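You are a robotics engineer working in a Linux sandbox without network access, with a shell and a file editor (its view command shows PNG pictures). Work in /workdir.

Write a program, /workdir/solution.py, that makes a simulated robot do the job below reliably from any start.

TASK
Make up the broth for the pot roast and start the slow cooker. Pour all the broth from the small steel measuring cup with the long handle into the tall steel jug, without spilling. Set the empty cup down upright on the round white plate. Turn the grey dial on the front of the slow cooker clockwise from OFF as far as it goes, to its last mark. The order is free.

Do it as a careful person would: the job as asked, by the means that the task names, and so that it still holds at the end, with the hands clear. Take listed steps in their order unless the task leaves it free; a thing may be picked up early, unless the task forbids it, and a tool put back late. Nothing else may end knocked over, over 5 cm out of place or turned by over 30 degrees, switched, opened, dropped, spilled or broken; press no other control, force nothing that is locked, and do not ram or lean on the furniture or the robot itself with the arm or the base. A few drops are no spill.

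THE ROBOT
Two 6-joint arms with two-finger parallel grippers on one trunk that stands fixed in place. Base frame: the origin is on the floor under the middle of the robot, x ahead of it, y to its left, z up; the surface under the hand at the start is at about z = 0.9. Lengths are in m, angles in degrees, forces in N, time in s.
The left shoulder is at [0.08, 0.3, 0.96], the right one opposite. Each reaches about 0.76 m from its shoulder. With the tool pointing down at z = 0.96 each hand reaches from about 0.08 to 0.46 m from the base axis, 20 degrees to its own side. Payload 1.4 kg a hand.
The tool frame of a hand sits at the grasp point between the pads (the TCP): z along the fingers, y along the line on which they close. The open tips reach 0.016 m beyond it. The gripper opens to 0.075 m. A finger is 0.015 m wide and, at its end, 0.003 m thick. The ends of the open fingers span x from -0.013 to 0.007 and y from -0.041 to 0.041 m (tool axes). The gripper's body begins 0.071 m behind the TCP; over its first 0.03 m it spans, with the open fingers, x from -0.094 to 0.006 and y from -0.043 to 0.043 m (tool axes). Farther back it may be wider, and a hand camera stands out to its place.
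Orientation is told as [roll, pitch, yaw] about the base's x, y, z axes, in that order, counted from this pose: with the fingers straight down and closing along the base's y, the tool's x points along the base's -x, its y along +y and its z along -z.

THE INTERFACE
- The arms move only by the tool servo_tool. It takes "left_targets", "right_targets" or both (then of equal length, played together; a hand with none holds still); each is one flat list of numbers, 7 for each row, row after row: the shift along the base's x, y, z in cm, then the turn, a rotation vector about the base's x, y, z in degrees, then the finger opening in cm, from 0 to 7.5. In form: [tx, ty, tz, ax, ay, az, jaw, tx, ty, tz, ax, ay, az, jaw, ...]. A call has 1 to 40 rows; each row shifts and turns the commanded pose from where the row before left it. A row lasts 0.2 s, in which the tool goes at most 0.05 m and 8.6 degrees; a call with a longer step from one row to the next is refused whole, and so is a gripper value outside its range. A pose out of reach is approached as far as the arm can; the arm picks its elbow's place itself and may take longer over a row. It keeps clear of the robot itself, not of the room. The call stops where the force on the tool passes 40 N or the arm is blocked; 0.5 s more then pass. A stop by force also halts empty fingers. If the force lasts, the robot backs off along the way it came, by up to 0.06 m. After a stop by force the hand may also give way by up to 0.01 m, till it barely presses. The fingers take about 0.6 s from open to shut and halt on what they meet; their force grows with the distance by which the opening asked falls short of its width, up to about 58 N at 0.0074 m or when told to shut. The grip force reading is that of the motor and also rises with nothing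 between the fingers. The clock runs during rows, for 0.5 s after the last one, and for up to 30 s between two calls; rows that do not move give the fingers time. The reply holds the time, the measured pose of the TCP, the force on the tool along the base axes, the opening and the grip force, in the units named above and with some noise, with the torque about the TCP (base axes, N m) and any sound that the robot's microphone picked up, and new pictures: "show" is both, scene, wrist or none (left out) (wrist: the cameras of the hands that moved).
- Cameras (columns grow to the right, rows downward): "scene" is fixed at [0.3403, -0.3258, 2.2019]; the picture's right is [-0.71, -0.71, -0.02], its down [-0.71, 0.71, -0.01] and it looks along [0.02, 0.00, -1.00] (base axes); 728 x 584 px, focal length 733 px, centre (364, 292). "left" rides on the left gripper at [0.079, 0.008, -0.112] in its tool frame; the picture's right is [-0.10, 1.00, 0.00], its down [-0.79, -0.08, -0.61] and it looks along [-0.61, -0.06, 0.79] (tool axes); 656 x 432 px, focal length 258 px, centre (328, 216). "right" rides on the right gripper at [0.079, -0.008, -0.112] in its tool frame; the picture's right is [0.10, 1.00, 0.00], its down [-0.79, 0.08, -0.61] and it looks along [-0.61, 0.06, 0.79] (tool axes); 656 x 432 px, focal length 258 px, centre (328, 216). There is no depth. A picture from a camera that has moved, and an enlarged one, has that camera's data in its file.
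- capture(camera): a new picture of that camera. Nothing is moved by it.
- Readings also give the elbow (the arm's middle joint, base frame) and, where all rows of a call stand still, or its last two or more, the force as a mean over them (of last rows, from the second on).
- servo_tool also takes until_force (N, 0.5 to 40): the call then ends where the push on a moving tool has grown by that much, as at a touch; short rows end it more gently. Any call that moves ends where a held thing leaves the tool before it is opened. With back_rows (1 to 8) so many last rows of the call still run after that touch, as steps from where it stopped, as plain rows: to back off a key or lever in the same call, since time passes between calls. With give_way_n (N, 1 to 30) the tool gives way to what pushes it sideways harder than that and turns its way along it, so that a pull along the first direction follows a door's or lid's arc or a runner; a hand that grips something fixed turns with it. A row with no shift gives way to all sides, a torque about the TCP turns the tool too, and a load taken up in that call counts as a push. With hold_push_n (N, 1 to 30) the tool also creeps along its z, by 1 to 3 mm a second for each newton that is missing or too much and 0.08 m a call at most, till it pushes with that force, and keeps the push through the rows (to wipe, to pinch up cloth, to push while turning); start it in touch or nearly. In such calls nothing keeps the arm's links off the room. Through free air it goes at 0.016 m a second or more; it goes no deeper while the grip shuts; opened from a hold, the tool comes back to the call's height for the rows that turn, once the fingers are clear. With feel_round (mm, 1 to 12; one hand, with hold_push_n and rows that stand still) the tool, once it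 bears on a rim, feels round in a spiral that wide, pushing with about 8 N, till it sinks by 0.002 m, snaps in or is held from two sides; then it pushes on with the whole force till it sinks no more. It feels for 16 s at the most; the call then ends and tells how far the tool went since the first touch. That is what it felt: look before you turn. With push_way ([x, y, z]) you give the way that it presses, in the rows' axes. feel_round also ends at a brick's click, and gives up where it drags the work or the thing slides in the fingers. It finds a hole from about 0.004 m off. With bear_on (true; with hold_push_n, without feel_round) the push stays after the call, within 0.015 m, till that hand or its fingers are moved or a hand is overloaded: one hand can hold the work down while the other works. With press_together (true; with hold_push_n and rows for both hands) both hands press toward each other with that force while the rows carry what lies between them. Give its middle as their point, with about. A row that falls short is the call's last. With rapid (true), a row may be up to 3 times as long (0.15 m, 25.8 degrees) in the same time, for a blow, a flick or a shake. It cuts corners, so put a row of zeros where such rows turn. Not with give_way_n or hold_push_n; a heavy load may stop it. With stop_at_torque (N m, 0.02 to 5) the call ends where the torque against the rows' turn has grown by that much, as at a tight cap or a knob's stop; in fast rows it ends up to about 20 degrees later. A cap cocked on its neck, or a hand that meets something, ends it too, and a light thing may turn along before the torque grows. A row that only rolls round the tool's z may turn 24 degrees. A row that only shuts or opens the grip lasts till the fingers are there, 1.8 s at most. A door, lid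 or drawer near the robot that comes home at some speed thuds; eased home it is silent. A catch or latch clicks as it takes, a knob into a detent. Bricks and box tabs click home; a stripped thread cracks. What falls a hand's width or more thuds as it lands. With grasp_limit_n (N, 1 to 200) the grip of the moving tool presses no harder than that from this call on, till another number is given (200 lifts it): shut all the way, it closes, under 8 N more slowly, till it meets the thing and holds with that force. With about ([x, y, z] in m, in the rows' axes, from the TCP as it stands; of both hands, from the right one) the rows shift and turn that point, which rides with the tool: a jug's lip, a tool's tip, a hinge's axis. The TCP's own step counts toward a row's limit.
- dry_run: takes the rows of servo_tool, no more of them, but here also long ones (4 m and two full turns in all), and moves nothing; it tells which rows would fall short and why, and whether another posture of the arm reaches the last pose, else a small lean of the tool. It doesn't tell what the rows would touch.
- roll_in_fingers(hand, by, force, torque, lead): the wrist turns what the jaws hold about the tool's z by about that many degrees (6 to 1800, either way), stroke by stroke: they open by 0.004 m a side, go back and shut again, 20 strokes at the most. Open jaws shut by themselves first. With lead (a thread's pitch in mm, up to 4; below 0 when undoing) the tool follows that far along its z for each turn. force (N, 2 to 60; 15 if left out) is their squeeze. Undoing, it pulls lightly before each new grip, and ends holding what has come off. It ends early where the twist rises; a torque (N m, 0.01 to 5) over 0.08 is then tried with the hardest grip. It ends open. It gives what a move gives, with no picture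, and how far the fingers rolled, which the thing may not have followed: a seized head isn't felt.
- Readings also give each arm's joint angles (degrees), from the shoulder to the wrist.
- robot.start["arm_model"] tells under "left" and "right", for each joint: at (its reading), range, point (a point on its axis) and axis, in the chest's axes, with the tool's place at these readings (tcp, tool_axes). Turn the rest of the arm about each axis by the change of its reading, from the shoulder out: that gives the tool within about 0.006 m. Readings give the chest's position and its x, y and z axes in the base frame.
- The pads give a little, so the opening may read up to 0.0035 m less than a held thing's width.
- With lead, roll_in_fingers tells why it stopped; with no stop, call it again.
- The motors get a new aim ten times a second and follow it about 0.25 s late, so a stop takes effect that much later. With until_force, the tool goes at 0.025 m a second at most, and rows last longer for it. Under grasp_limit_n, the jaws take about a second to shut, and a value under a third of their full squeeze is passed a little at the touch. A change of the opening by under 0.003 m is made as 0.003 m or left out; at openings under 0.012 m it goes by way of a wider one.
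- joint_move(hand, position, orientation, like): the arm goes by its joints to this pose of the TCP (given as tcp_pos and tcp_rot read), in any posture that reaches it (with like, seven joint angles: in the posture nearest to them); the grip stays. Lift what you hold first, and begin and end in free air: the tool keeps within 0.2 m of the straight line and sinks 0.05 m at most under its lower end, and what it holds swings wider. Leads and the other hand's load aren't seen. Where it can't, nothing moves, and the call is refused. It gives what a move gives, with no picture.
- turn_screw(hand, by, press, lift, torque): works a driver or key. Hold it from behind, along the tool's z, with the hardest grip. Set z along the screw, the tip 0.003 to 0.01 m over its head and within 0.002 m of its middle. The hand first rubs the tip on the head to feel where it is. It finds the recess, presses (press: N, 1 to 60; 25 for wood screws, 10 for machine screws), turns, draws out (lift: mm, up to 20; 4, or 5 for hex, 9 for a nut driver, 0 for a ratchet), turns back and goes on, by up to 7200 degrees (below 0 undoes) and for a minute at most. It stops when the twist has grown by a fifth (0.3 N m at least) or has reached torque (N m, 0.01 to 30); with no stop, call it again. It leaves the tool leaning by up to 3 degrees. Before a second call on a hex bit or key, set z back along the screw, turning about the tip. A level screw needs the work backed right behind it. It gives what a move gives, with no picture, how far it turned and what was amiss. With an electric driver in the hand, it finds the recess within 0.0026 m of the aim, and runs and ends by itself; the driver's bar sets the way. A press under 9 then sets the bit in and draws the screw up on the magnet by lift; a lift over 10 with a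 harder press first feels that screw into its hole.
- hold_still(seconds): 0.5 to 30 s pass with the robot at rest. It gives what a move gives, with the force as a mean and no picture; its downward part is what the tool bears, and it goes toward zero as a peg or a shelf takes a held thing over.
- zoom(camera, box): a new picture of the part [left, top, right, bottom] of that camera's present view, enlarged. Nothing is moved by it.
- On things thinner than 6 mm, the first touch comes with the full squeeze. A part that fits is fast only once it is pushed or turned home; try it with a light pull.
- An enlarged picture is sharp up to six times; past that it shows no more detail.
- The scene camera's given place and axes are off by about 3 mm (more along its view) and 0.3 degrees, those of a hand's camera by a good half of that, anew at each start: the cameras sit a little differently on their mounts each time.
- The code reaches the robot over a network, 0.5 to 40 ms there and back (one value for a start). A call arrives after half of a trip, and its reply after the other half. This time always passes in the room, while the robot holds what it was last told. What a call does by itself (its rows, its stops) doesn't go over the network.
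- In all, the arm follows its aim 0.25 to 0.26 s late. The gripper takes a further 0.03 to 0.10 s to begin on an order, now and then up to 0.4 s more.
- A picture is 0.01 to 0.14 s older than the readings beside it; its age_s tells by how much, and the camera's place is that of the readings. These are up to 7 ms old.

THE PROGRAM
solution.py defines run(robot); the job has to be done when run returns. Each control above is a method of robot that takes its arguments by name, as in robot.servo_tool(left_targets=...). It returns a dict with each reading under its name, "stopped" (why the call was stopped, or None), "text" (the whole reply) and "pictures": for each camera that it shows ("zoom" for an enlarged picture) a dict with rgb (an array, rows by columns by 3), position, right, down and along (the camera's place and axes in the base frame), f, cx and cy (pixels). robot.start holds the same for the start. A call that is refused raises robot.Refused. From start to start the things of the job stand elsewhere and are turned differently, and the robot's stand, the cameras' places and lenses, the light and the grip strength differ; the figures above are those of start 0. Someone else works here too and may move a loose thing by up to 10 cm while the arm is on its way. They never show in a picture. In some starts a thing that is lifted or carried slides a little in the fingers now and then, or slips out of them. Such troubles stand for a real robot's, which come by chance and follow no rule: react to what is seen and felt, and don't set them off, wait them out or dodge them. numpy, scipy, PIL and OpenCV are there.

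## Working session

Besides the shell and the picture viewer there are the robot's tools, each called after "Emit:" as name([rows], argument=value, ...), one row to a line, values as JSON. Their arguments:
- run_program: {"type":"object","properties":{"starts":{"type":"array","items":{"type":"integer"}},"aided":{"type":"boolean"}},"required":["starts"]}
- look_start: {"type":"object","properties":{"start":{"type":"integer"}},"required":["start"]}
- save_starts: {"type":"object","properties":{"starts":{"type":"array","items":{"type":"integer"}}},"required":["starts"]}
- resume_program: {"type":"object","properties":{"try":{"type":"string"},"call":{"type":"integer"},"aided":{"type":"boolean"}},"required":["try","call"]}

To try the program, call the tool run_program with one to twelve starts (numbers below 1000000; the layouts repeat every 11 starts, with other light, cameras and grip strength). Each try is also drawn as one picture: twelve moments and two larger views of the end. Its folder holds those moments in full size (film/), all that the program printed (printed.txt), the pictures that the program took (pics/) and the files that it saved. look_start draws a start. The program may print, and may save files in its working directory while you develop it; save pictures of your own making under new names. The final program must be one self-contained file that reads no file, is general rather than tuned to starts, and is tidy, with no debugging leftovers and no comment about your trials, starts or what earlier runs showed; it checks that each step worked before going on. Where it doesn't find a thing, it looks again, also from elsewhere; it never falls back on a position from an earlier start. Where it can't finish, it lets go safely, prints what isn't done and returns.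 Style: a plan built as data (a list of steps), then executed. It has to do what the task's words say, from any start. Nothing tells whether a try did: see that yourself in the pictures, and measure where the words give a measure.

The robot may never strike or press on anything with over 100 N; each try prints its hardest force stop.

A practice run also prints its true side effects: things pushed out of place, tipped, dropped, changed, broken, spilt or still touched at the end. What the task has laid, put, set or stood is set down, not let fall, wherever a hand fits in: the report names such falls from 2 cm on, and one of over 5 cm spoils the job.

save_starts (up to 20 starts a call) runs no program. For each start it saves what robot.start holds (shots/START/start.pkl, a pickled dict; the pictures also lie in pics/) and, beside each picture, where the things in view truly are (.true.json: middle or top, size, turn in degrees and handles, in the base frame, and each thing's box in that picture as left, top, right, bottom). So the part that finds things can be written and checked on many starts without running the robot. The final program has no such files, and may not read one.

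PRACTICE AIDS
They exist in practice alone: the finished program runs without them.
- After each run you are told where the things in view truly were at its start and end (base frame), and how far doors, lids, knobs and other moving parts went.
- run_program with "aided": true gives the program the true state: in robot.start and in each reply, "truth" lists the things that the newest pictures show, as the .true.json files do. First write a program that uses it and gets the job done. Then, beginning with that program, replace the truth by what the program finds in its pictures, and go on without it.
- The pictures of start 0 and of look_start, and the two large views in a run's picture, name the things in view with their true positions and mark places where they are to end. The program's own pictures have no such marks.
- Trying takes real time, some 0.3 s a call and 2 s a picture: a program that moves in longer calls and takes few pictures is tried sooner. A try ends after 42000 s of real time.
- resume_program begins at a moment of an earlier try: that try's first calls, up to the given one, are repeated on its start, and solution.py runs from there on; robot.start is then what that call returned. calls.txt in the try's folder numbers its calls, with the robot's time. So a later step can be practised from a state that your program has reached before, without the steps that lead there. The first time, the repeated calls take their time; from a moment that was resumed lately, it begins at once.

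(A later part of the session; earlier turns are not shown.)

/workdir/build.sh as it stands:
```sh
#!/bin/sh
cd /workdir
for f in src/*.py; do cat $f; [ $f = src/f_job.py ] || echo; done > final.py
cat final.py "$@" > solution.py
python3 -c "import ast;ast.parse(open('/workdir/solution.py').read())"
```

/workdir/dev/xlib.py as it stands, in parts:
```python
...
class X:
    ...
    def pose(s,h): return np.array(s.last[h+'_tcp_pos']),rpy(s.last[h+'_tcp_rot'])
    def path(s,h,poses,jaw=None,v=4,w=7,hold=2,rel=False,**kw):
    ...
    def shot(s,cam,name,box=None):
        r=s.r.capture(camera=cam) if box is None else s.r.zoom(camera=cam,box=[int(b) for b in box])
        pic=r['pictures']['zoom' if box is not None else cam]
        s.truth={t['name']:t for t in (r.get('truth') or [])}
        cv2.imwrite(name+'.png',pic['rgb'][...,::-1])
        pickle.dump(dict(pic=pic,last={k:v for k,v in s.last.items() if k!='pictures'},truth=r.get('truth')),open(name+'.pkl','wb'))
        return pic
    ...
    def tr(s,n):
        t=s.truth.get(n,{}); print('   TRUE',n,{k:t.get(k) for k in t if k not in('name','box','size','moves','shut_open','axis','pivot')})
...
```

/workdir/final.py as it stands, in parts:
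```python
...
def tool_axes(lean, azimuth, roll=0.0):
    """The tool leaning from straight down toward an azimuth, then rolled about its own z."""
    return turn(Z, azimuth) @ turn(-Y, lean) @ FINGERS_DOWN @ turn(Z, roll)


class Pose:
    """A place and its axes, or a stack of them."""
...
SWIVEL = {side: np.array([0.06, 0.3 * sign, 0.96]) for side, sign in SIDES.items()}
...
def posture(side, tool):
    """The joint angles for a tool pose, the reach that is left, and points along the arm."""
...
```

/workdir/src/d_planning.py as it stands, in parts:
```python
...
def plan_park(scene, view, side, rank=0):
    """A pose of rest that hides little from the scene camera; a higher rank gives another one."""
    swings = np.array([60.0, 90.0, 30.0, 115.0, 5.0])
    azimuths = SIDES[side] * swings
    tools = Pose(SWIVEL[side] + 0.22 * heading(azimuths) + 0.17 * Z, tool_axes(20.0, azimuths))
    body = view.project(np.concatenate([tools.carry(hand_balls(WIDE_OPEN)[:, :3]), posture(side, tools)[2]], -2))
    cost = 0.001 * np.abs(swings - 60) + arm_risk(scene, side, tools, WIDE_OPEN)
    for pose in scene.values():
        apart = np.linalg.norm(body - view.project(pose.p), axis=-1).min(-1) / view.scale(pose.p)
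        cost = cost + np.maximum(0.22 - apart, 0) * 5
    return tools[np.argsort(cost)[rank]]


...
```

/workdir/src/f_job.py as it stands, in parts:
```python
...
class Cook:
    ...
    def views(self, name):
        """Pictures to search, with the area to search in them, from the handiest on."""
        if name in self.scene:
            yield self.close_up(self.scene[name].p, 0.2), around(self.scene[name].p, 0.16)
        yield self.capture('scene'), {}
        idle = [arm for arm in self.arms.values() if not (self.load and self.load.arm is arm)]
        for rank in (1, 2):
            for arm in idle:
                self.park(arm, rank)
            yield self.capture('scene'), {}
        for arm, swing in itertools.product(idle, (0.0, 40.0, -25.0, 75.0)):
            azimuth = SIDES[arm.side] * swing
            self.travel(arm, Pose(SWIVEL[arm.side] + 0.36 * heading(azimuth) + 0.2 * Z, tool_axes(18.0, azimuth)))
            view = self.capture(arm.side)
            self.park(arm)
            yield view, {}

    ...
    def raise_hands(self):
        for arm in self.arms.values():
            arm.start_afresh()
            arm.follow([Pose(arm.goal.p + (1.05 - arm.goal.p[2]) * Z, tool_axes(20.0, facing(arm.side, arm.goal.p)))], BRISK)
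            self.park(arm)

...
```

Emit:
run_program(starts=[2], aided=true)

```text
start 2: the program ran to its end; ended at 19 s after 18 calls; force stops 0; side effects: none; picture: runs/010_start2/film.png
truly, at the start (base frame, m): measuring cup middle [0.471, 0.08, 0.926], turned 174.0 degrees; steel jug middle [0.54, -0.195, 0.964], turned 56.0 degrees; side plate middle [0.46, 0.28, 0.91], turned -90.0 degrees; heat dial middle [0.686, -0.205, 0.972], turned to -60.0 degrees (shut -60.0, open 60.0); top drawer unit drawer middle [0.612, 0.362, 0.779], slid to 0.0 (shut 0.0, open 0.475); bay leaf middle [0.665, 0.135, 0.905], turned -86.0 degrees; herb dish middle [0.68, 0.135, 0.909], turned -90.0 degrees; right pantry cupboard door middle [0.414, -0.399, 0.511], turned to 0.0 degrees (shut 0.0, open 108.0); bay leaf middle [0.694, 0.135, 0.905], turned -95.0 degrees; second drawer unit drawer middle [0.612, 0.362, 0.635], slid to 0.0 (shut 0.0, open 0.475); kitchen timer middle [0.73, 0.26, 0.917], turned -78.0 degrees; dial middle [0.73, 0.26, 0.948], turned to 0.0 degrees (shut 0.0, open 355.0); left pantry cupboard door middle [0.414, -0.101, 0.511], turned to 0.0 degrees (shut 0.0, open 108.0)
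truly, at the end (base frame, m): measuring cup middle [0.471, 0.08, 0.926], turned 174.0 degrees; steel jug middle [0.54, -0.195, 0.964], turned 56.0 degrees; side plate middle [0.46, 0.28, 0.91], turned -90.0 degrees; heat dial middle [0.686, -0.205, 0.972], turned to -60.0 degrees (shut -60.0, open 60.0); right pantry cupboard door middle [0.414, -0.399, 0.511], turned to 0.0 degrees (shut 0.0, open 108.0); left pantry cupboard door middle [0.414, -0.101, 0.511], turned to 0.0 degrees (shut 0.0, open 108.0)
truly, parts that move: heat dial turns from -60 (shut) to 60 (open) degrees: -60 at the start, -60 to -60 on the way, -60 at the end; top drawer unit drawer slides from 0 (shut) to 475 (open) mm: 0 at the start, 0 to 0 on the way, 0 at the end; right pantry cupboard door turns from 0 (shut) to 108 (open) degrees: 0 at the start, 0 to 0 on the way, 0 at the end; second drawer unit drawer slides from 0 (shut) to 475 (open) mm: 0 at the start, 0 to 0 on the way, 0 at the end; dial turns from 0 (shut) to 355 (open) degrees: 0 at the start, 0 to 0 on the way, 0 at the end; left pantry cupboard door turns from 0 (shut) to 108 (open) degrees: 0 at the start, 0 to 0 on the way, 0 at the end; clear key slides from 0 (shut) to 2 (open) mm: -0 at the start, -0 to -0 on the way, -0 at the end; timer key slides from 0 (shut) to 2 (open) mm: -0 at the start, -0 to -0 on the way, -0 at the end
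Trying to raise the hands: the left arm has no free way.
Trying to raise the hands: the left arm has no free way.
Trying to raise the hands: the left arm has no free way.
Trying to raise the hands: the left arm has no free way.
Trying to raise the hands: the left arm has no free way.
Trying to raise the hands: the left arm has no free way.
Trying to raise the hands: the left arm has no free way.
Trying to raise the hands: the left arm has no free way.
Not done: raise the hands.
Trying to find the cooker, jug, cup and plate: the left arm has no free way.
Trying to find the cooker, jug, cup and plate: the left arm has no free way.
Trying to find the cooker, jug, cup and plate: the left arm has no free way.
Trying to find the cooker, jug, cup and plate: the left arm has no free way.
Not done: find the cooker, jug, cup and plate.
Not done: make room in front of the dial.
Not done: turn the dial to its last mark.
Not done: put the jug back.
Not done: pour the broth into the jug.
Not done: set the empty cup on the plate.
Trying to take the hands clear: the left arm has no free way.
Trying to take the hands clear: the left arm has no free way.
Trying to take the hands clear: the left arm has no free way.
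Trying to take the hands clear: the left arm has no free way.
Trying to take the hands clear: the left arm has no free way.
Trying to take the hands clear: the left arm has no free way.
Trying to take the hands clear: the left arm has no free way.
Trying to take the hands clear: the left arm has no free way.
Not done: take the hands clear.
```

```bash
cd /workdir/dev; python3 - <<'EOF'
from p1 import *
for z in (1.05,1.1,1.15,1.2):
  for r in (.22,.28,.34,.4):
    print(z,r,[ (l,posture('left',Pose(SWIVEL['left']+[r,0,z-.96],tool_axes(l,0)))[0][3].round(),round(float(posture('left',Pose(SWIVEL['left']+[r,0,z-.96],tool_axes(l,0)))[1]),2)) for l in (10,20,30,40,50)].__repr__().replace('np.float64',''))
EOF
```

```text
1.05 0.22 [(10, (83.0), 0.13), (20, (75.0), 0.15), (30, (66.0), 0.18), (40, (57.0), 0.2), (50, (48.0), 0.23)]
1.05 0.28 [(10, (83.0), 0.09), (20, (72.0), 0.12), (30, (61.0), 0.15), (40, (50.0), 0.18), (50, (39.0), 0.22)]
1.05 0.34 [(10, (86.0), 0.05), (20, (72.0), 0.08), (30, (59.0), 0.12), (40, (46.0), 0.15), (50, (33.0), 0.19)]
1.05 0.4 [(10, (97.0), 0.01), (20, (77.0), 0.04), (30, (60.0), 0.08), (40, (45.0), 0.12), (50, (30.0), 0.16)]
1.1 0.22 [(10, (95.0), 0.08), (20, (86.0), 0.1), (30, (76.0), 0.13), (40, (67.0), 0.16), (50, (57.0), 0.19)]
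1.1 0.28 [(10, (96.0), 0.05), (20, (84.0), 0.08), (30, (72.0), 0.11), (40, (61.0), 0.14), (50, (49.0), 0.17)]
1.1 0.34 [(10, (102.0), 0.02), (20, (86.0), 0.04), (30, (71.0), 0.08), (40, (57.0), 0.11), (50, (44.0), 0.15)]
1.1 0.4 [(10, (111.0), -0.03), (20, (95.0), 0.01), (30, (74.0), 0.04), (40, (57.0), 0.08), (50, (41.0), 0.12)]
1.15 0.22 [(10, (109.0), 0.04), (20, (98.0), 0.06), (30, (87.0), 0.08), (40, (77.0), 0.11), (50, (66.0), 0.14)]
1.15 0.28 [(10, (114.0), 0.01), (20, (98.0), 0.03), (30, (85.0), 0.06), (40, (72.0), 0.09), (50, (59.0), 0.12)]
1.15 0.34 [(10, (120.0), -0.02), (20, (107.0), 0.0), (30, (85.0), 0.03), (40, (70.0), 0.07), (50, (55.0), 0.1)]
1.15 0.4 [(10, (115.0), -0.06), (20, (108.0), -0.03), (30, (97.0), 0.0), (40, (71.0), 0.04), (50, (53.0), 0.08)]
1.2 0.22 [(10, (134.0), -0.01), (20, (117.0), 0.01), (30, (102.0), 0.03), (40, (88.0), 0.06), (50, (76.0), 0.09)]
1.2 0.28 [(10, (128.0), -0.03), (20, (122.0), -0.01), (30, (102.0), 0.01), (40, (85.0), 0.04), (50, (70.0), 0.08)]
1.2 0.34 [(10, (123.0), -0.07), (20, (116.0), -0.04), (30, (109.0), -0.01), (40, (85.0), 0.02), (50, (67.0), 0.06)]
1.2 0.4 [(10, (118.0), -0.1), (20, (111.0), -0.07), (30, (104.0), -0.04), (40, (96.0), -0.01), (50, (68.0), 0.03)]
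```

```bash
cd /workdir; sed -i 's/0.22 \* heading(azimuths) + 0.17 \* Z, tool_axes(20.0, azimuths)/0.22 * heading(azimuths) + 0.16 * Z, tool_axes(42.0, azimuths)/' src/d_planning.py
sed -i 's/0.36 \* heading(azimuth) + 0.2 \* Z, tool_axes(18.0, azimuth)/0.32 * heading(azimuth) + 0.17 * Z, tool_axes(30.0, azimuth)/; s/tool_axes(20.0, facing/tool_axes(25.0, facing/' src/f_job.py; ./build.sh dev/trace.py
```

```text
(no output)
```

Emit:
run_program(starts=[2], aided=true)

```text
start 2: the program ran to its end; ended at 168 s after 133 calls; force stops 0; side effects: broth jug was pushed out of place; picture: runs/011_start2/film.png
truly, at the start (base frame, m): measuring cup middle [0.471, 0.08, 0.926], turned 174.0 degrees; steel jug middle [0.54, -0.195, 0.964], turned 56.0 degrees; side plate middle [0.46, 0.28, 0.91], turned -90.0 degrees; heat dial middle [0.686, -0.205, 0.972], turned to -60.0 degrees (shut -60.0, open 60.0); top drawer unit drawer middle [0.612, 0.362, 0.779], slid to 0.0 (shut 0.0, open 0.475); bay leaf middle [0.665, 0.135, 0.905], turned -86.0 degrees; herb dish middle [0.68, 0.135, 0.909], turned -90.0 degrees; right pantry cupboard door middle [0.414, -0.399, 0.511], turned to 0.0 degrees (shut 0.0, open 108.0); bay leaf middle [0.694, 0.135, 0.905], turned -95.0 degrees; second drawer unit drawer middle [0.612, 0.362, 0.635], slid to 0.0 (shut 0.0, open 0.475); kitchen timer middle [0.73, 0.26, 0.917], turned -78.0 degrees; dial middle [0.73, 0.26, 0.948], turned to 0.0 degrees (shut 0.0, open 355.0); left pantry cupboard door middle [0.414, -0.101, 0.511], turned to 0.0 degrees (shut 0.0, open 108.0)
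truly, at the end (base frame, m): measuring cup middle [0.471, 0.08, 0.926], turned 174.0 degrees; steel jug middle [0.523, -0.328, 0.964], turned 60.0 degrees; side plate middle [0.46, 0.28, 0.91], turned -90.0 degrees; heat dial middle [0.686, -0.205, 0.972], turned to 60.0 degrees (shut -60.0, open 60.0)
truly, parts that move: heat dial turns from -60 (shut) to 60 (open) degrees: -60 at the start, -60 to 60 on the way, 60 at the end; top drawer unit drawer slides from 0 (shut) to 475 (open) mm: 0 at the start, 0 to 0 on the way, 0 at the end; right pantry cupboard door turns from 0 (shut) to 108 (open) degrees: 0 at the start, 0 to 0 on the way, 0 at the end; second drawer unit drawer slides from 0 (shut) to 475 (open) mm: 0 at the start, 0 to 0 on the way, 0 at the end; dial turns from 0 (shut) to 355 (open) degrees: 0 at the start, 0 to 0 on the way, 0 at the end; left pantry cupboard door turns from 0 (shut) to 108 (open) degrees: 0 at the start, 0 to 0 on the way, 0 at the end; timer key slides from 0 (shut) to 2 (open) mm: -0 at the start, -0 to -0 on the way, -0 at the end; clear key slides from 0 (shut) to 2 (open) mm: -0 at the start, -0 to -0 on the way, -0 at the end
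Trying to make room in front of the dial: the right arm was stopped: stopped in row 10 (right hand): the held thing left the tool; the commanded pose is now the measured one.
Trying to make room in front of the dial: the right arm was stopped: stopped in row 10 (right hand): the held thing left the tool; the commanded pose is now the measured one.
Trying to pour the broth into the jug: the right arm has no free way.
Trying to pour the broth into the jug: the right arm has no free way.
Trying to pour the broth into the jug: the right arm has no free way.
Trying to pour the broth into the jug: the right arm has no free way.
Not done: pour the broth into the jug.
Not done: set the empty cup on the plate.
```

```bash
cd /workdir; cut -c1-200 runs/011_start2/trace.txt | head -150
```

```text
   0.0 STEP raise the hands
   1.6     l # 1 5 [0.298 0.244 1.046] err [-1. -0. -4.] [0.  0.1 0.5] gap 0.075 0.0 F [0.1, 0.5, -2.2] [0.01, -0.07, 0.01] 
   1.6 park
   1.6 travel
   4.7     l # 2 13 [0.17  0.49  1.125] err [-0. -1.  6.] [ 0.2  0.4 -0.7] gap 0.075 0.1 F [-0.2, 0.6, -1.0] [-0.01, 0.02, -0.04] 
   6.3     r # 3 5 [ 0.303 -0.3    1.046] err [ 1. -1. -4.] [0.2 0.4 0.1] gap 0.075 0.0 F [-0.7, -1.0, -3.4] [0.03, -0.12, -0.01] 
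   6.3 park
   6.3 travel
   9.0     r # 4 11 [ 0.167 -0.489  1.126] err [-3.  2.  6.] [-0.3 -0.  -0.5] gap 0.075 0.0 F [-2.4, -0.7, -0.6] [0.06, 0.05, 0.06] 
   9.0 STEP find the cooker, jug, cup and plate
   9.0    pic p01_s # 5 cup ([0.471, 0.08, 0.926], 174.0, 0) jug ([0.54, -0.195, 0.964], 56.0, 0) dial -60.0
   9.0    cooker [ 0.691 -0.198  0.972] yaw 0 merit 0.34
   9.0 locate cooker
   9.0    pic p02_sz # 6 cup ([0.471, 0.08, 0.926], 174.0, 0) jug ([0.54, -0.195, 0.964], 56.0, 0) dial -60.0
   9.0    cooker [ 0.692 -0.198  0.972] yaw 0 merit 0.31
   9.0    jug [ 0.551 -0.168  1.027] yaw -124 merit 0.71
   9.0 locate jug
   9.0    pic p03_sz # 7 cup ([0.471, 0.08, 0.926], 174.0, 0) jug ([0.54, -0.195, 0.964], 56.0, 0) dial -60.0
   9.0    jug [ 0.552 -0.168  1.027] yaw -124 merit 0.61
   9.0    cup [0.512 0.084 0.951] yaw 175 merit 0.90
   9.0 locate cup
   9.0    pic p04_sz # 8 cup ([0.471, 0.08, 0.926], 174.0, 0) jug ([0.54, -0.195, 0.964], 56.0, 0) dial -60.0
   9.0    cup [0.512 0.084 0.951] yaw 175 merit 0.96
   9.0    plate [0.458 0.287 0.92 ] yaw -1 merit 0.69
   9.0 locate plate
   9.0    pic p05_sz # 9 cup ([0.471, 0.08, 0.926], 174.0, 0) jug ([0.54, -0.195, 0.964], 56.0, 0) dial -60.0
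   9.0    plate [0.458 0.287 0.92 ] yaw 1 merit 0.60
   9.0 park
   9.0 park
   9.0 STEP make room in front of the dial
   9.0 locate jug
   9.0    pic p06_sz # 10 cup ([0.471, 0.08, 0.926], 174.0, 0) jug ([0.54, -0.195, 0.964], 56.0, 0) dial -60.0
   9.0    jug [ 0.552 -0.168  1.027] yaw -124 merit 0.61
   9.0    safest reach the dial: right risk 0.36 cost 0.39 lean 67 at [-0.028 -0.     0.003]
   9.0    safest move the jug aside: right risk 0.24 cost 0.80 lean 42 at [ 0.04   0.034 -0.012]
   9.0    safest move the jug: right risk 0.24 cost 0.25 lean 42 at [ 0.04   0.034 -0.012]
   9.0 pick_up jug 0.018
   9.0 travel 0.045
  15.6     r # 11 14 [ 0.53  -0.225  1.094] err [-1. -5.  4.] [-0.  -0.2 -0.2] gap 0.045 0.0 F [6.0, 1.0, 5.4] [-0.01, 0.1, -0.01] 
  15.6    pic p07_r # 12 cup ([0.471, 0.08, 0.926], 174.0, 0) jug ([0.54, -0.195, 0.964], 56.0, 0) dial -60.0
  15.6    sight merit 0.72 shift [-6.334 -9.887 -2.263] turn [2.3 2.7 0.2]
  17.0     r # 13 3 [ 0.549 -0.232  1.056] err [-2. -2.  4.] [-0.3 -0.1 -0.1] gap 0.045 0.0 F [-0.6, 0.8, 2.3] [-0.04, 0.09, -0.06] 
  17.7     r # 14 1 [ 0.552 -0.23   1.054] err [1. 0. 1.] [ 0.3 -0.4  0.3] gap 0.045 0.1 F [1.9, 0.6, 3.7] [-0.01, 0.08, -0.02] 
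  19.7     r # 15 7 [ 0.554 -0.229  1.   ] err [  3.   1. -11.] [0.1 1.  0.5] gap 0.045 0.0 F [4.8, 1.3, 2.6] [-0.01, 0.11, -0.02] 
  20.6     r # 16 2 [ 0.553 -0.229  1.01 ] err [ 2.  1. -0.] [ 0.3 -0.4  0.1] gap 0.045 0.1 F [6.4, 1.0, 1.1] [0.0, -0.05, 0.01] 
  21.9     r # 17 3 [ 0.552 -0.23   1.01 ] err [ 1.  0. -0.] [ 0.  -0.4 -0. ] gap 0.005 52.1 F [3.0, 0.7, 0.1] [-0.11, 0.02, -0.02] 
  22.8     r # 18 2 [ 0.548 -0.231  1.011] err [-5. -2. -7.] [-0.6  1.2 -0. ] gap 0.005 51.9 F [-5.4, -0.5, -6.3] [-0.15, -0.32, -0.01] 
  23.9     r # 19 2 [ 0.548 -0.231  1.011] err [-4. -2. -7.] [-0.6  1.8 -0.1] gap 0.005 52.0 F [4.4, 0.4, -1.3] [-0.24, -0.03, -0.01] 
  24.9     r # 20 2 [ 0.548 -0.231  1.012] err [-4. -2. -6.] [-0.6  1.7 -0. ] gap 0.005 52.2 F [8.1, 1.0, 0.8] [-0.18, 0.07, 0.02] 
  25.8     r # 21 2 [ 0.548 -0.231  1.012] err [-4. -1. -6.] [-0.5  1.7  0.1] gap 0.005 52.0 F [-1.2, -0.5, -5.3] [-0.24, -0.02, 0.02] 
  26.7     r # 22 2 [ 0.544 -0.232  1.014] err [ -8.  -2. -14.] [-0.8  2.9  0. ] gap 0.005 52.0 F [-7.8, -1.5, -10.1] [-0.24, -0.07, -0.04] 
  27.9     r # 23 3 [ 0.551 -0.231  1.023] err [-1. -1. -5.] [-0.5  1.3 -0. ] gap 0.005 52.2 F [-1.0, -0.3, -8.6] [-0.43, 0.11, 0.0] 
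  28.6     r # 24 1 [ 0.554 -0.229  1.026] err [ 2.  1. -2.] [-0.3  0.3  0.1] gap 0.005 52.3 F [8.8, 2.3, -2.2] [-0.35, 0.19, -0.02] 
  29.3     r # 25 1 [ 0.555 -0.23   1.025] err [ 2. -1. -3.] [-0.1  0.2  0.1] gap 0.005 51.8 F [12.0, 1.6, -2.0] [-0.4, 0.03, 0.0] 
  31.9     r # 26 25 [ 0.558 -0.314  1.066] err [ 31. 186.  38.] [ 3.6 -7.5 -0.1] gap 0.0 40.1 F [2.9, 0.3, 2.7] [-0.01, 0.08, 0.03] stopped in row 10 (right hand): the held thing left the tool; the c
  31.9 recover
  31.9 let_go
  33.5     r # 27 3 [ 0.559 -0.314  1.066] err [0. 0. 0.] [-0.1 -0.1  0. ] gap 0.0445 0.0 F [-2.7, 0.8, -1.0] [-0.02, -0.02, 0.0] 
  35.2     r # 28 6 [ 0.533 -0.315  1.141] err [ 4.  2. -6.] [ 0.1  0.6 -0.2] gap 0.0445 0.1 F [-0.6, 0.4, -2.7] [0.0, -0.09, -0.01] 
  35.2 park
  35.2 travel
  38.4     r # 29 13 [ 0.17  -0.493  1.129] err [-0. -3.  9.] [-1.2 -0.6 -0.1] gap 0.0445 0.0 F [2.4, 0.4, 2.9] [0.0, 0.04, -0.05] 
  38.4 park
  38.4 park
  38.4 locate jug
  38.4    pic p08_sz # 30 cup ([0.471, 0.08, 0.926], 174.0, 0) jug ([0.533, -0.266, 0.964], 60.0, 0) dial -60.0
  38.4    jug [ 0.543 -0.237  1.027] yaw -120 merit 0.60
  38.4    safest reach the dial: right risk 0.36 cost 0.39 lean 67 at [-0.028 -0.     0.003]
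  38.4    safest move the jug aside: right risk 0.24 cost 0.66 lean 42 at [ 0.045  0.028 -0.012]
  38.4    safest move the jug: right risk 0.24 cost 0.25 lean 42 at [ 0.045  0.028 -0.012]
  38.4 pick_up jug 0.018
  38.4 travel 0.045
  42.4     r # 31 13 [ 0.513 -0.289  1.092] err [-5. -1.  2.] [-0.1  0.3 -0.2] gap 0.0445 0.0 F [3.5, -0.2, 3.9] [0.0, 0.14, -0.02] 
  42.4    pic p09_r # 32 cup ([0.471, 0.08, 0.926], 174.0, 0) jug ([0.533, -0.266, 0.964], 60.0, 0) dial -60.0
  42.4    sight merit 0.71 shift [-5.409 -9.148 -1.965] turn [ 2.4  2.5 -2.7]
  43.8     r # 33 3 [ 0.532 -0.297  1.054] err [-4.  2.  1.] [-0.3  0.4  0.6] gap 0.0445 0.0 F [-9.1, 0.4, -4.9] [-0.04, -0.08, 0.0] 
  44.6     r # 34 1 [ 0.536 -0.299  1.053] err [-1.  0.  0.] [-0.2 -0.1  0.2] gap 0.0445 0.0 F [0.7, 0.2, 2.3] [-0.05, 0.1, 0.03] 
  46.5     r # 35 7 [ 0.538 -0.299  1.006] err [ 2. -1. -5.] [-0.1  0.7  0.2] gap 0.0445 0.1 F [3.6, 0.1, 1.8] [-0.07, 0.07, 0.0] 
  47.2     r # 36 1 [ 0.537 -0.299  1.008] err [-0. -0. -2.] [ 0.   0.2 -0. ] gap 0.0445 0.0 F [5.5, -0.1, 2.3] [-0.01, 0.07, -0.01] 
  48.7     r # 37 3 [ 0.538 -0.297  1.009] err [ 1.  2. -2.] [ 0.7  0.1 -0.1] gap 0.0055 52.2 F [0.7, 0.1, 0.4] [0.14, 0.19, 0.04] 
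  49.7     r # 38 2 [ 0.535 -0.298  1.01 ] err [-2. -1. -7.] [ 0.2  0.6 -0.3] gap 0.0055 52.4 F [-4.9, 0.5, -5.5] [0.1, -0.06, -0.02] 
  50.6     r # 39 2 [ 0.532 -0.298  1.011] err [-6. -1. -6.] [-0.   1.6 -0.1] gap 0.0055 52.3 F [-1.5, 0.2, -5.2] [-0.04, -0.14, -0.12] 
  51.5     r # 40 2 [ 0.532 -0.298  1.012] err [-5. -1. -5.] [-0.2  2.  -0.1] gap 0.0055 51.9 F [-7.0, 0.2, -8.4] [-0.02, -0.1, -0.03] 
  52.4     r # 41 2 [ 0.533 -0.297  1.012] err [-4.  0. -5.] [-0.3  1.7  0.3] gap 0.0055 52.2 F [6.1, 0.2, 0.4] [0.06, 0.24, 0.01] 
  53.5     r # 42 2 [ 0.53  -0.299  1.014] err [ -7.  -2. -13.] [-0.8  2.8  0.2] gap 0.0055 51.9 F [-11.3, 0.1, -12.4] [-0.27, -0.05, 0.01] 
  54.6     r # 43 3 [ 0.533 -0.299  1.018] err [ -5.  -2. -10.] [-0.8  2.3  0.3] gap 0.0055 52.1 F [-7.4, -0.1, -10.8] [-0.3, 0.08, 0.0] 
  55.5     r # 44 2 [ 0.539 -0.298  1.023] err [ 1. -1. -4.] [-0.5  0.6 -0. ] gap 0.0055 51.9 F [3.4, 0.4, -5.8] [-0.34, 0.2, 0.03] 
  56.2     r # 45 1 [ 0.54  -0.297  1.024] err [ 2.  0. -4.] [-0.2  0.3 -0.4] gap 0.0055 52.3 F [-4.6, -0.6, -10.4] [-0.34, 0.07, 0.06] 
  59.1     r # 46 19 [ 0.55  -0.391  1.056] err [ 28. 107.  29.] [ 2.8 -7.1 -0.8] gap 0.0 36.4 F [0.9, -0.3, 0.4] [0.01, 0.07, -0.02] stopped in row 10 (right hand): the held thing left the tool; the 
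  59.1 recover
  59.1 let_go
  60.6     r # 47 3 [ 0.55  -0.391  1.057] err [ 0. -0.  0.] [-0.1 -0.1  0. ] gap 0.0447 0.0 F [2.9, -1.7, 1.7] [0.04, 0.08, 0.0] 
  62.4     r # 48 6 [ 0.525 -0.391  1.133] err [ 3. -0. -7.] [ 0.2  0.7 -0.3] gap 0.0447 0.1 F [-1.1, 1.7, -3.0] [-0.04, -0.1, -0.06] 
  62.4 park
  62.4 travel
  65.4     r # 49 12 [ 0.167 -0.493  1.129] err [-3. -3.  9.] [-1.2 -0.6  0. ] gap 0.0447 0.2 F [2.0, 1.0, 1.0] [-0.04, -0.03, -0.1] 
  65.4 park
  65.4 park
  65.4 locate jug
  65.4    pic p10_sz # 50 cup ([0.471, 0.08, 0.926], 174.0, 0) jug ([0.532, -0.336, 0.964], 65.0, 0) dial -60.0
  65.4    jug [ 0.541 -0.306  1.027] yaw -114 merit 0.61
  65.4    safest reach the dial: right risk 0.36 cost 0.39 lean 67 at [-0.028 -0.     0.003]
  65.4    safest move the jug aside: right risk 0.24 cost 0.53 lean 42 at [-0.052 -0.008 -0.012]
  65.4    safest move the jug: right risk 0.24 cost 0.25 lean 42 at [-0.052 -0.008 -0.012]
  65.4 pick_up jug 0.018
  65.4 travel 0.045
  69.4     r # 51 13 [ 0.525 -0.25   1.091] err [-3.  1.  2.] [ 0.1  0.2 -0.4] gap 0.0447 0.1 F [1.3, 0.2, 3.3] [-0.03, 0.09, -0.01] 
  69.4    pic p11_r # 52 cup ([0.471, 0.08, 0.926], 174.0, 0) jug ([0.532, -0.336, 0.964], 65.0, 0) dial -60.0
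  69.4    sight merit 0.73 shift [-11.062  -5.796  -4.774] turn [ 1.9  2.  -3.1]
  70.8     r # 53 3 [ 0.543 -0.258  1.058] err [-3.  4.  5.] [-0.3 -0.1  0.7] gap 0.0447 0.1 F [0.4, 1.5, 2.0] [-0.04, 0.07, 0.01] 
  71.7     r # 54 2 [ 0.547 -0.261  1.054] err [1. 1. 1.] [ 0.2 -0.2 -0. ] gap 0.0447 0.2 F [0.9, 0.6, 1.9] [-0.03, 0.05, -0.01] 
  73.6     r # 55 7 [ 0.547 -0.261  1.001] err [  1.   0. -11.] [ 0.   1.2 -0.2] gap 0.0447 0.0 F [1.5, 0.0, 0.3] [0.0, 0.1, 0.07] 
  74.6     r # 56 2 [ 0.547 -0.261  1.008] err [ 0.  0. -3.] [ 0.2  0.3 -0.1] gap 0.0447 0.0 F [-2.5, -0.4, -3.3] [0.03, 0.0, 0.03] 
  75.3     r # 57 1 [ 0.547 -0.262  1.01 ] err [ 1. -0. -1.] [ 0.3  0.2 -0.1] gap 0.0447 0.1 F [-1.4, -0.8, -1.7] [0.05, -0.09, 0.0] 
  77.0     r # 58 3 [ 0.546 -0.264  1.011] err [ 0. -2. -1.] [ 0.2  0.1 -0.5] gap 0.0055 52.2 F [2.2, -0.5, -0.5] [0.14, -0.05, 0.0] 
  77.9     r # 59 2 [ 0.543 -0.263  1.012] err [-3.  1. -7.] [0.4 0.8 0.2] gap 0.0055 52.4 F [-6.9, -1.2, -5.8] [0.15, -0.32, 0.04] 
  78.9     r # 60 2 [ 0.542 -0.262  1.013] err [-5.  2. -6.] [0.4 2.1 0.2] gap 0.0055 51.5 F [-5.6, -1.0, -5.4] [0.24, -0.27, -0.04] 
  79.8     r # 61 2 [ 0.542 -0.262  1.013] err [-4.  2. -6.] [0.4 2.1 0.2] gap 0.0055 51.8 F [0.4, -0.5, -2.4] [0.28, -0.09, -0.06] 
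  80.8     r # 62 2 [ 0.544 -0.262  1.013] err [-3.  2. -6.] [0.4 1.5 0.3] gap 0.0055 52.0 F [10.3, 1.8, 0.2] [0.39, 0.13, -0.02] 
  81.8     r # 63 2 [ 0.541 -0.262  1.016] err [ -5.   2. -13.] [0.3 2.1 0.2] gap 0.0055 52.2 F [-9.5, -1.7, -12.2] [0.41, -0.11, 0.04] 
  82.9     r # 64 3 [ 0.546 -0.263  1.028] err [-0.  1. -0.] [0.3 0.4 0.1] gap 0.0055 52.1 F [-8.0, -0.4, -13.1] [0.46, -0.08, 0.02] 
  86.2     r # 65 14 [ 0.532 -0.393  1.023] err [-1.  3. -6.] [ 2.2  1.2 -1.1] gap 0.0055 51.9 F [3.1, -0.8, -5.7] [0.41, 0.05, -0.06] 
  86.2 put_down
  86.9     r # 66 1 [ 0.532 -0.393  1.023] err [-0.  3. -4.] [ 2.2  1.1 -1. ] gap 0.0055 51.9 F [4.9, -1.1, -4.3] [0.36, 0.06, -0.06] 
  87.8     r # 67 2 [ 0.533 -0.394  1.021] err [ 0.  2. -6.] [0.7 0.4 0.7] gap 0.0055 51.9 F [3.0, -0.6, -4.9] [0.44, 0.1, -0.02] 
  88.7     r # 68 1 [ 0.532 -0.395  1.022] err [-0.  0. -4.] [0.  0.4 0.1] gap 0.0055 51.6 F [8.4, -2.7, -4.3] [0.48, 0.16, 0.05] 
  90.8     r # 69 8 [ 0.524 -0.391  1.012] err [-8.  5. -5.] [1.6 2.5 0.2] gap 0.0055 51.9 F [4.2, -0.9, 1.6] [0.06, -0.08, -0.06] 
  91.5     r # 70 1 [ 0.524 -0.391  1.012] err [-9.  5.  0.] [1.6 2.1 0.3] gap 0.0055 51.8 F [3.6, -0.2, 2.5] [0.1, 0.02, -0.07] 
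  92.2     r # 71 1 [ 0.524 -0.391  1.011] err [-9.  4.  4.] [1.4 1.6 0.2] gap 0.0055 52.4 F [3.2, -0.2, 3.6] [0.14, 0.07, -0.12] 
  93.0     r # 72 1 [ 0.526 -0.391  1.01 ] err [-7.  4.  8.] [1.3 0.9 0.2] gap 0.0055 51.8 F [0.2, -0.2, 4.1] [0.2, 0.07, -0.02] 
  93.7     r # 73 1 [ 0.525 -0.392  1.01 ] err [-7.  4.  2.] [1.3 0.9 0.1] gap 0.0055 52.4 F [-1.8, 0.7, -2.0] [0.21, -0.14, -0.03] 
  93.7 let_go
  95.4     r # 74 3 [ 0.53  -0.394  1.015] err [-3.  2.  7.] [ 0.6 -0.4  0.5] gap 0.0455 0.0 F [-2.7, 0.5, -1.1] [0.07, 0.07, -0.03] 
  97.2     r # 75 6 [ 0.511 -0.39   1.097] err [ 6.  0. -4.] [-0.1 -0.2  0. ] gap 0.0455 0.0 F [-2.4, 0.7, -4.4] [0.02, -0.12, 0.0] 
  97.2 park
  97.2 travel
 100.0     r # 76 11 [ 0.169 -0.496  1.127] err [-1. -6.  7.] [-1.5 -0.2 -0.4] gap 0.0455 0.0 F [2.1, -0.5, 1.7] [-0.1, -0.03, -0.09] 
 100.0 locate jug
 100.0    pic p12_sz # 77 cup ([0.471, 0.08, 0.926], 174.0, 0) jug ([0.505, -0.465, 0.964], 61.0, 0) dial -60.0
 100.0    jug [ 0.515 -0.435  1.027] yaw -118 merit 0.63
 100.0 STEP turn the dial to its last mark
 100.0    safest reach the dial: right risk 0.36 cost 0.39 lean 67 at [-0.028 -0.     0.003]
 100.0 travel 0.036
 104.8     r # 78 19 [ 0.603 -0.192  0.978] err [-1.  3.  4.] [ 0.1  0.5 -0.6] gap 0.0365 0.0 F [0.5, -0.8, 3.0] [-0.05, 0.07, -0.01] 
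 104.8    pic p13_r # 79 cup ([0.471, 0.08, 0.926], 174.0, 0) jug ([0.505, -0.465, 0.964], 61.0, 0) dial -60.0
 104.8    pic p14_rz # 80 cup ([0.471, 0.08, 0.926], 174.0, 0) jug ([0.505, -0.465, 0.964], 61.0, 0) dial -60.0
 104.8    sight merit 0.63 shift [  5.907  -8.766 -13.437] turn [ 3.   1.1 -0.8]
 104.8    dial_angle [-60.     2.02]
 107.0     r # 81 6 [ 0.606 -0.197  0.964] err [-4.  6.  1.] [-0.4  0.7  0. ] gap 0.0365 0.0 F [-3.2, -1.8, 1.4] [0.0, -0.01, -0.01] 
 108.7     r # 82 6 [ 0.642 -0.199  0.964] err [-4.  5.  2.] [ 0.3  0.3 -0.3] gap 0.0365 0.1 F [-6.3, -2.3, 0.1] [0.06, -0.09, -0.05] 
```

```bash
cd /workdir; cut -c1-190 runs/011_start2/trace.txt | sed -n 151,260p | grep -v 'park\|travel'
```

```text
 109.4     r # 83 1 [ 0.646 -0.203  0.96 ] err [-0. -0. -2.] [ 0.   0.6 -0.3] gap 0.0365 0.0 F [-4.5, -1.5, 2.2] [0.02, 0.09, 0.01] 
 110.7     r # 84 4 [ 0.671 -0.203  0.962] err [1. 0. 1.] [ 0.3 -0.1 -0.4] gap 0.0365 0.1 F [-6.6, -1.4, 0.2] [0.03, -0.09, -0.06] 
 112.9     r # 85 3 [ 0.672 -0.203  0.962] err [2. 1. 1.] [0.2 0.1 0.1] gap 0.0107 30.3 F [-4.3, -1.6, 0.3] [0.07, 0.03, 0.12] 
 119.4     r # 86 30 [ 0.675 -0.211  0.964] err [ 5. -2.  4.] [-5.  -3.5  0.7] gap 0.013 31.6 F [-3.9, 0.7, 2.3] [-1.03, 0.11, -0.11]  heard: click, click, click
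 121.2     r # 87 4 [ 0.674 -0.21   0.964] err [ 4. -1.  3.] [-0.4 -2.6  1. ] gap 0.0115 28.6 F [-1.0, -0.4, 0.2] [-0.16, -0.09, -0.17] 
 122.6     r # 88 3 [ 0.673 -0.211  0.96 ] err [ 3. -1. -1.] [-0.3 -1.5  0.9] gap 0.0355 0.1 F [0.8, -1.0, -0.9] [-0.01, -0.14, 0.04] 
 124.9     r # 89 9 [ 0.612 -0.212  0.953] err [ 2. -3. -9.] [0.  0.6 0.6] gap 0.0355 0.2 F [5.2, -0.2, -1.5] [0.05, 0.06, -0.01] 
 124.9    pic p15_r # 90 cup ([0.471, 0.08, 0.926], 174.0, 0) jug ([0.505, -0.465, 0.964], 61.0, 0) dial 60.0
 124.9    pic p16_rz # 91 cup ([0.471, 0.08, 0.926], 174.0, 0) jug ([0.505, -0.465, 0.964], 61.0, 0) dial 60.0
 124.9    sight merit 0.44 shift [ 10.236  -9.447 -15.473] turn [4.  4.6 0.6]
 124.9    dial_angle [59.    1.37]
 129.8     r # 92 19 [ 0.17  -0.49   1.122] err [-0.  0.  2.] [ 0.2 -0.1  0.3] gap 0.0355 0.1 F [1.1, 0.9, -2.4] [-0.03, -0.01, -0.06] 
 129.8 STEP put the jug back
 129.8 locate jug
 129.8    pic p17_sz # 93 cup ([0.471, 0.08, 0.926], 174.0, 0) jug ([0.505, -0.465, 0.964], 61.0, 0) dial 60.0
 129.8    jug [ 0.515 -0.436  1.027] yaw -118 merit 0.62
 129.8    safest move the jug: right risk 0.24 cost 0.25 lean 42 at [-0.052 -0.011 -0.012]
 129.8 pick_up jug 0.018
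 132.9     r # 94 11 [ 0.501 -0.379  1.095] err [-2.  1.  5.] [-0.3 -0.6  0.1] gap 0.0445 0.0 F [5.7, -1.2, 4.6] [0.03, 0.09, -0.05] 
 132.9    pic p18_r # 95 cup ([0.471, 0.08, 0.926], 174.0, 0) jug ([0.505, -0.465, 0.964], 61.0, 0) dial 60.0
 132.9    sight merit 0.50 shift [ -9.035  -3.625 -14.276] turn [ 0.9  6.9 -0.4]
 134.2     r # 96 3 [ 0.518 -0.385  1.046] err [-1.  3.  5.] [ 0.1 -0.9  0.3] gap 0.0445 0.1 F [-7.7, 1.5, -6.1] [-0.02, -0.03, -0.02] 
 135.0     r # 97 1 [ 0.52  -0.388  1.043] err [0. 0. 1.] [0.1 0.1 0.2] gap 0.0445 0.1 F [-6.1, 1.9, -3.8] [-0.01, -0.05, -0.06] 
 136.9     r # 98 7 [ 0.52  -0.388  0.994] err [ 1. -0. -6.] [0.2 1.1 0.2] gap 0.0445 0.1 F [4.6, -0.4, 2.6] [0.02, 0.04, -0.02] 
 137.6     r # 99 1 [ 0.519 -0.388  0.999] err [-0.  0. -1.] [-0.1 -0.2 -0. ] gap 0.0445 0.2 F [5.8, -1.4, 1.8] [0.05, 0.09, 0.0] 
 139.2     r # 100 3 [ 0.518 -0.389  0.999] err [-1. -1. -1.] [-0.2 -0.1 -0.3] gap 0.0065 52.2 F [0.8, -1.5, 0.1] [0.16, 0.0, -0.02] 
 140.1     r # 101 2 [ 0.515 -0.388  1.   ] err [-3.  2. -7.] [ 0.8  1.1 -0. ] gap 0.0065 52.0 F [-3.3, 0.5, -5.5] [0.19, -0.17, -0.01] 
 141.0     r # 102 2 [ 0.515 -0.387  1.   ] err [-3.  2. -7.] [ 0.8  1.3 -0. ] gap 0.0065 51.8 F [-1.2, 0.8, -4.8] [0.25, -0.2, -0.03] 
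 142.0     r # 103 2 [ 0.515 -0.387  1.001] err [-4.  3. -6.] [ 0.8  1.5 -0. ] gap 0.0063 52.4 F [1.6, -1.1, -3.9] [0.35, -0.03, 0.01] 
 142.9     r # 104 2 [ 0.514 -0.389  1.001] err [-4.  1. -6.] [ 0.9  1.7 -0.1] gap 0.0063 52.2 F [-3.7, 0.7, -6.7] [0.31, -0.1, -0.09] 
 143.9     r # 105 2 [ 0.512 -0.386  1.008] err [-7.  3. -9.] [1.  2.6 0.1] gap 0.0063 52.3 F [-6.7, 1.8, -10.9] [0.31, -0.07, -0.06] 
 144.8     r # 106 2 [ 0.515 -0.389  1.011] err [-3.  0. -6.] [0.5 1.4 0.2] gap 0.0063 52.0 F [-0.4, 1.0, -9.6] [0.4, -0.02, 0.01] 
 145.5     r # 107 1 [ 0.52  -0.39   1.013] err [ 2. -1. -4.] [-0.1  0.3 -0.1] gap 0.0063 51.7 F [-3.6, 0.5, -8.6] [0.39, 0.0, 0.01] 
 146.3     r # 108 1 [ 0.52  -0.39   1.013] err [ 1. -1. -4.] [-0.   0.2 -0.1] gap 0.0063 51.8 F [2.0, 0.1, -7.7] [0.34, 0.01, 0.0] 
 149.4     r # 109 13 [ 0.546 -0.263  1.025] err [ 2. -3.  7.] [-1.6 -1.3  0.9] gap 0.0057 52.0 F [-7.2, -0.9, -10.4] [0.44, -0.03, 0.06] 
 149.4 put_down
 150.1     r # 110 1 [ 0.545 -0.263  1.024] err [ 2. -3.  9.] [-1.7 -1.3  0.8] gap 0.0057 52.3 F [-5.0, -2.0, -8.6] [0.43, 0.03, 0.05] 
 151.0     r # 111 2 [ 0.545 -0.262  1.021] err [ 1. -2.  6.] [-0.7 -0.8 -0.6] gap 0.0057 52.0 F [-5.8, -1.1, -7.6] [0.28, -0.03, -0.02] 
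 151.8     r # 112 1 [ 0.543 -0.261  1.016] err [-1. -0.  1.] [-0.2 -0.1 -0.2] gap 0.0057 52.1 F [4.8, 1.2, -2.2] [0.33, 0.14, 0.01] 
 153.5     r # 113 6 [ 0.537 -0.259  1.003] err [-7.  1. -3.] [ 0.6  1.8 -0.1] gap 0.0057 52.5 F [-0.3, 0.2, 1.2] [0.06, 0.29, -0.09] 
 154.2     r # 114 1 [ 0.536 -0.258  1.003] err [-7.  2.  3.] [ 0.7  1.5 -0. ] gap 0.0057 51.9 F [4.2, 0.9, 4.9] [0.1, 0.54, -0.09] 
 154.9     r # 115 1 [ 0.536 -0.258  1.003] err [-8.  2.  8.] [ 0.8  1.1 -0. ] gap 0.0057 52.1 F [5.7, 1.0, 8.1] [0.04, 0.66, -0.12] 
 155.7     r # 116 1 [ 0.535 -0.258  1.003] err [-9.  2. 13.] [0.8 0.6 0. ] gap 0.0057 52.1 F [2.6, 1.4, 7.4] [0.09, 0.67, -0.14] 
 156.4     r # 117 1 [ 0.535 -0.258  1.003] err [-9.  2.  7.] [ 0.8  0.7 -0. ] gap 0.0057 51.9 F [-6.5, -0.2, -1.0] [0.11, 0.35, -0.06] 
 156.4 let_go
 157.9     r # 118 3 [ 0.541 -0.259  1.005] err [-3.  1.  9.] [ 0.5 -0.7 -0.1] gap 0.0447 0.2 F [-2.2, -0.8, 0.3] [0.06, 0.09, -0.02] 
 159.6     r # 119 6 [ 0.523 -0.258  1.08 ] err [  5.  -3. -13.] [-0.6  0.9  0.3] gap 0.0447 0.0 F [-4.3, -1.1, -4.7] [0.01, -0.06, 0.08] 
 162.9     r # 120 13 [ 0.17  -0.488  1.128] err [0. 2. 8.] [-0.7 -0.5 -0.5] gap 0.0447 0.1 F [1.9, 1.4, -0.8] [0.0, 0.0, -0.09] 
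 162.9 locate jug
 162.9    pic p19_sz # 121 cup ([0.471, 0.08, 0.926], 174.0, 0) jug ([0.523, -0.328, 0.964], 60.0, 0) dial 60.0
 162.9    jug [ 0.533 -0.3    1.027] yaw -120 merit 0.61
 162.9 STEP pour the broth into the jug
 162.9 locate jug
 162.9    pic p20_sz # 122 cup ([0.471, 0.08, 0.926], 174.0, 0) jug ([0.523, -0.328, 0.964], 60.0, 0) dial 60.0
 162.9    jug [ 0.534 -0.3    1.027] yaw -120 merit 0.60
 162.9 locate plate
 162.9    pic p21_sz # 123 cup ([0.471, 0.08, 0.926], 174.0, 0) jug ([0.523, -0.328, 0.964], 60.0, 0) dial 60.0
 162.9    plate [0.458 0.287 0.92 ] yaw 1 merit 0.60
 162.9 locate cup
 162.9    pic p22_sz # 124 cup ([0.471, 0.08, 0.926], 174.0, 0) jug ([0.523, -0.328, 0.964], 60.0, 0) dial 60.0
 162.9    cup [0.512 0.084 0.951] yaw 176 merit 0.96
 162.9    safest take the cup where it has to go: right risk 0.23 cost 0.47 lean 55 at [ 0.078  0.    -0.007]
 162.9 pick_up cup 0.035
 162.9   TROUBLE pick_up the right arm has no free way
 162.9 recover
 162.9 locate jug
 162.9    pic p23_sz # 125 cup ([0.471, 0.08, 0.926], 174.0, 0) jug ([0.523, -0.328, 0.964], 60.0, 0) dial 60.0
 162.9    jug [ 0.534 -0.3    1.027] yaw -120 merit 0.60
 162.9 locate plate
 162.9    pic p24_sz # 126 cup ([0.471, 0.08, 0.926], 174.0, 0) jug ([0.523, -0.328, 0.964], 60.0, 0) dial 60.0
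 162.9    plate [0.458 0.287 0.92 ] yaw 1 merit 0.60
 162.9 locate cup
 162.9    pic p25_sz # 127 cup ([0.471, 0.08, 0.926], 174.0, 0) jug ([0.523, -0.328, 0.964], 60.0, 0) dial 60.0
 162.9    cup [0.512 0.084 0.951] yaw 175 merit 0.96
 162.9    safest take the cup where it has to go: right risk 0.23 cost 0.47 lean 55 at [ 0.078  0.    -0.007]
 162.9 pick_up cup 0.035
 162.9   TROUBLE pick_up the right arm has no free way
 162.9 recover
 162.9 locate jug
 162.9    pic p26_sz # 128 cup ([0.471, 0.08, 0.926], 174.0, 0) jug ([0.523, -0.328, 0.964], 60.0, 0) dial 60.0
 162.9    jug [ 0.534 -0.3    1.027] yaw -120 merit 0.60
 162.9 locate plate
 162.9    pic p27_sz # 129 cup ([0.471, 0.08, 0.926], 174.0, 0) jug ([0.523, -0.328, 0.964], 60.0, 0) dial 60.0
 162.9    plate [0.458 0.287 0.92 ] yaw 1 merit 0.60
 162.9 locate cup
 162.9    pic p28_sz # 130 cup ([0.471, 0.08, 0.926], 174.0, 0) jug ([0.523, -0.328, 0.964], 60.0, 0) dial 60.0
 162.9    cup [0.512 0.084 0.951] yaw 175 merit 0.96
 162.9    safest take the cup where it has to go: right risk 0.23 cost 0.47 lean 55 at [ 0.078  0.    -0.007]
 162.9 pick_up cup 0.035
 162.9   TROUBLE pick_up the right arm has no free way
 162.9 recover
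 162.9 locate jug
 162.9    pic p29_sz # 131 cup ([0.471, 0.08, 0.926], 174.0, 0) jug ([0.523, -0.328, 0.964], 60.0, 0) dial 60.0
```

```bash
cd /workdir; cat > dev/e5.py <<'EOF'
def run(robot):
    x=X(robot); h='right'; x.jaw[h]=0
    def sh(n):
        x.shot(h,n); x.tr('steel jug'); print(x.pose(h)[0])
    sh('a')
    x.last=robot.hold_still(seconds=3); sh('b')
    for k in range(7):
        p,R=x.pose(h); x.path(h,[(p,R),(p+[-.003,-.024,0],R)],rel=True,v=1.2,hold=0); sh(f'c{k}')
EOF
cat dev/kin.py dev/xlib.py dev/e5.py > solution.py
```

```text
(no output)
```

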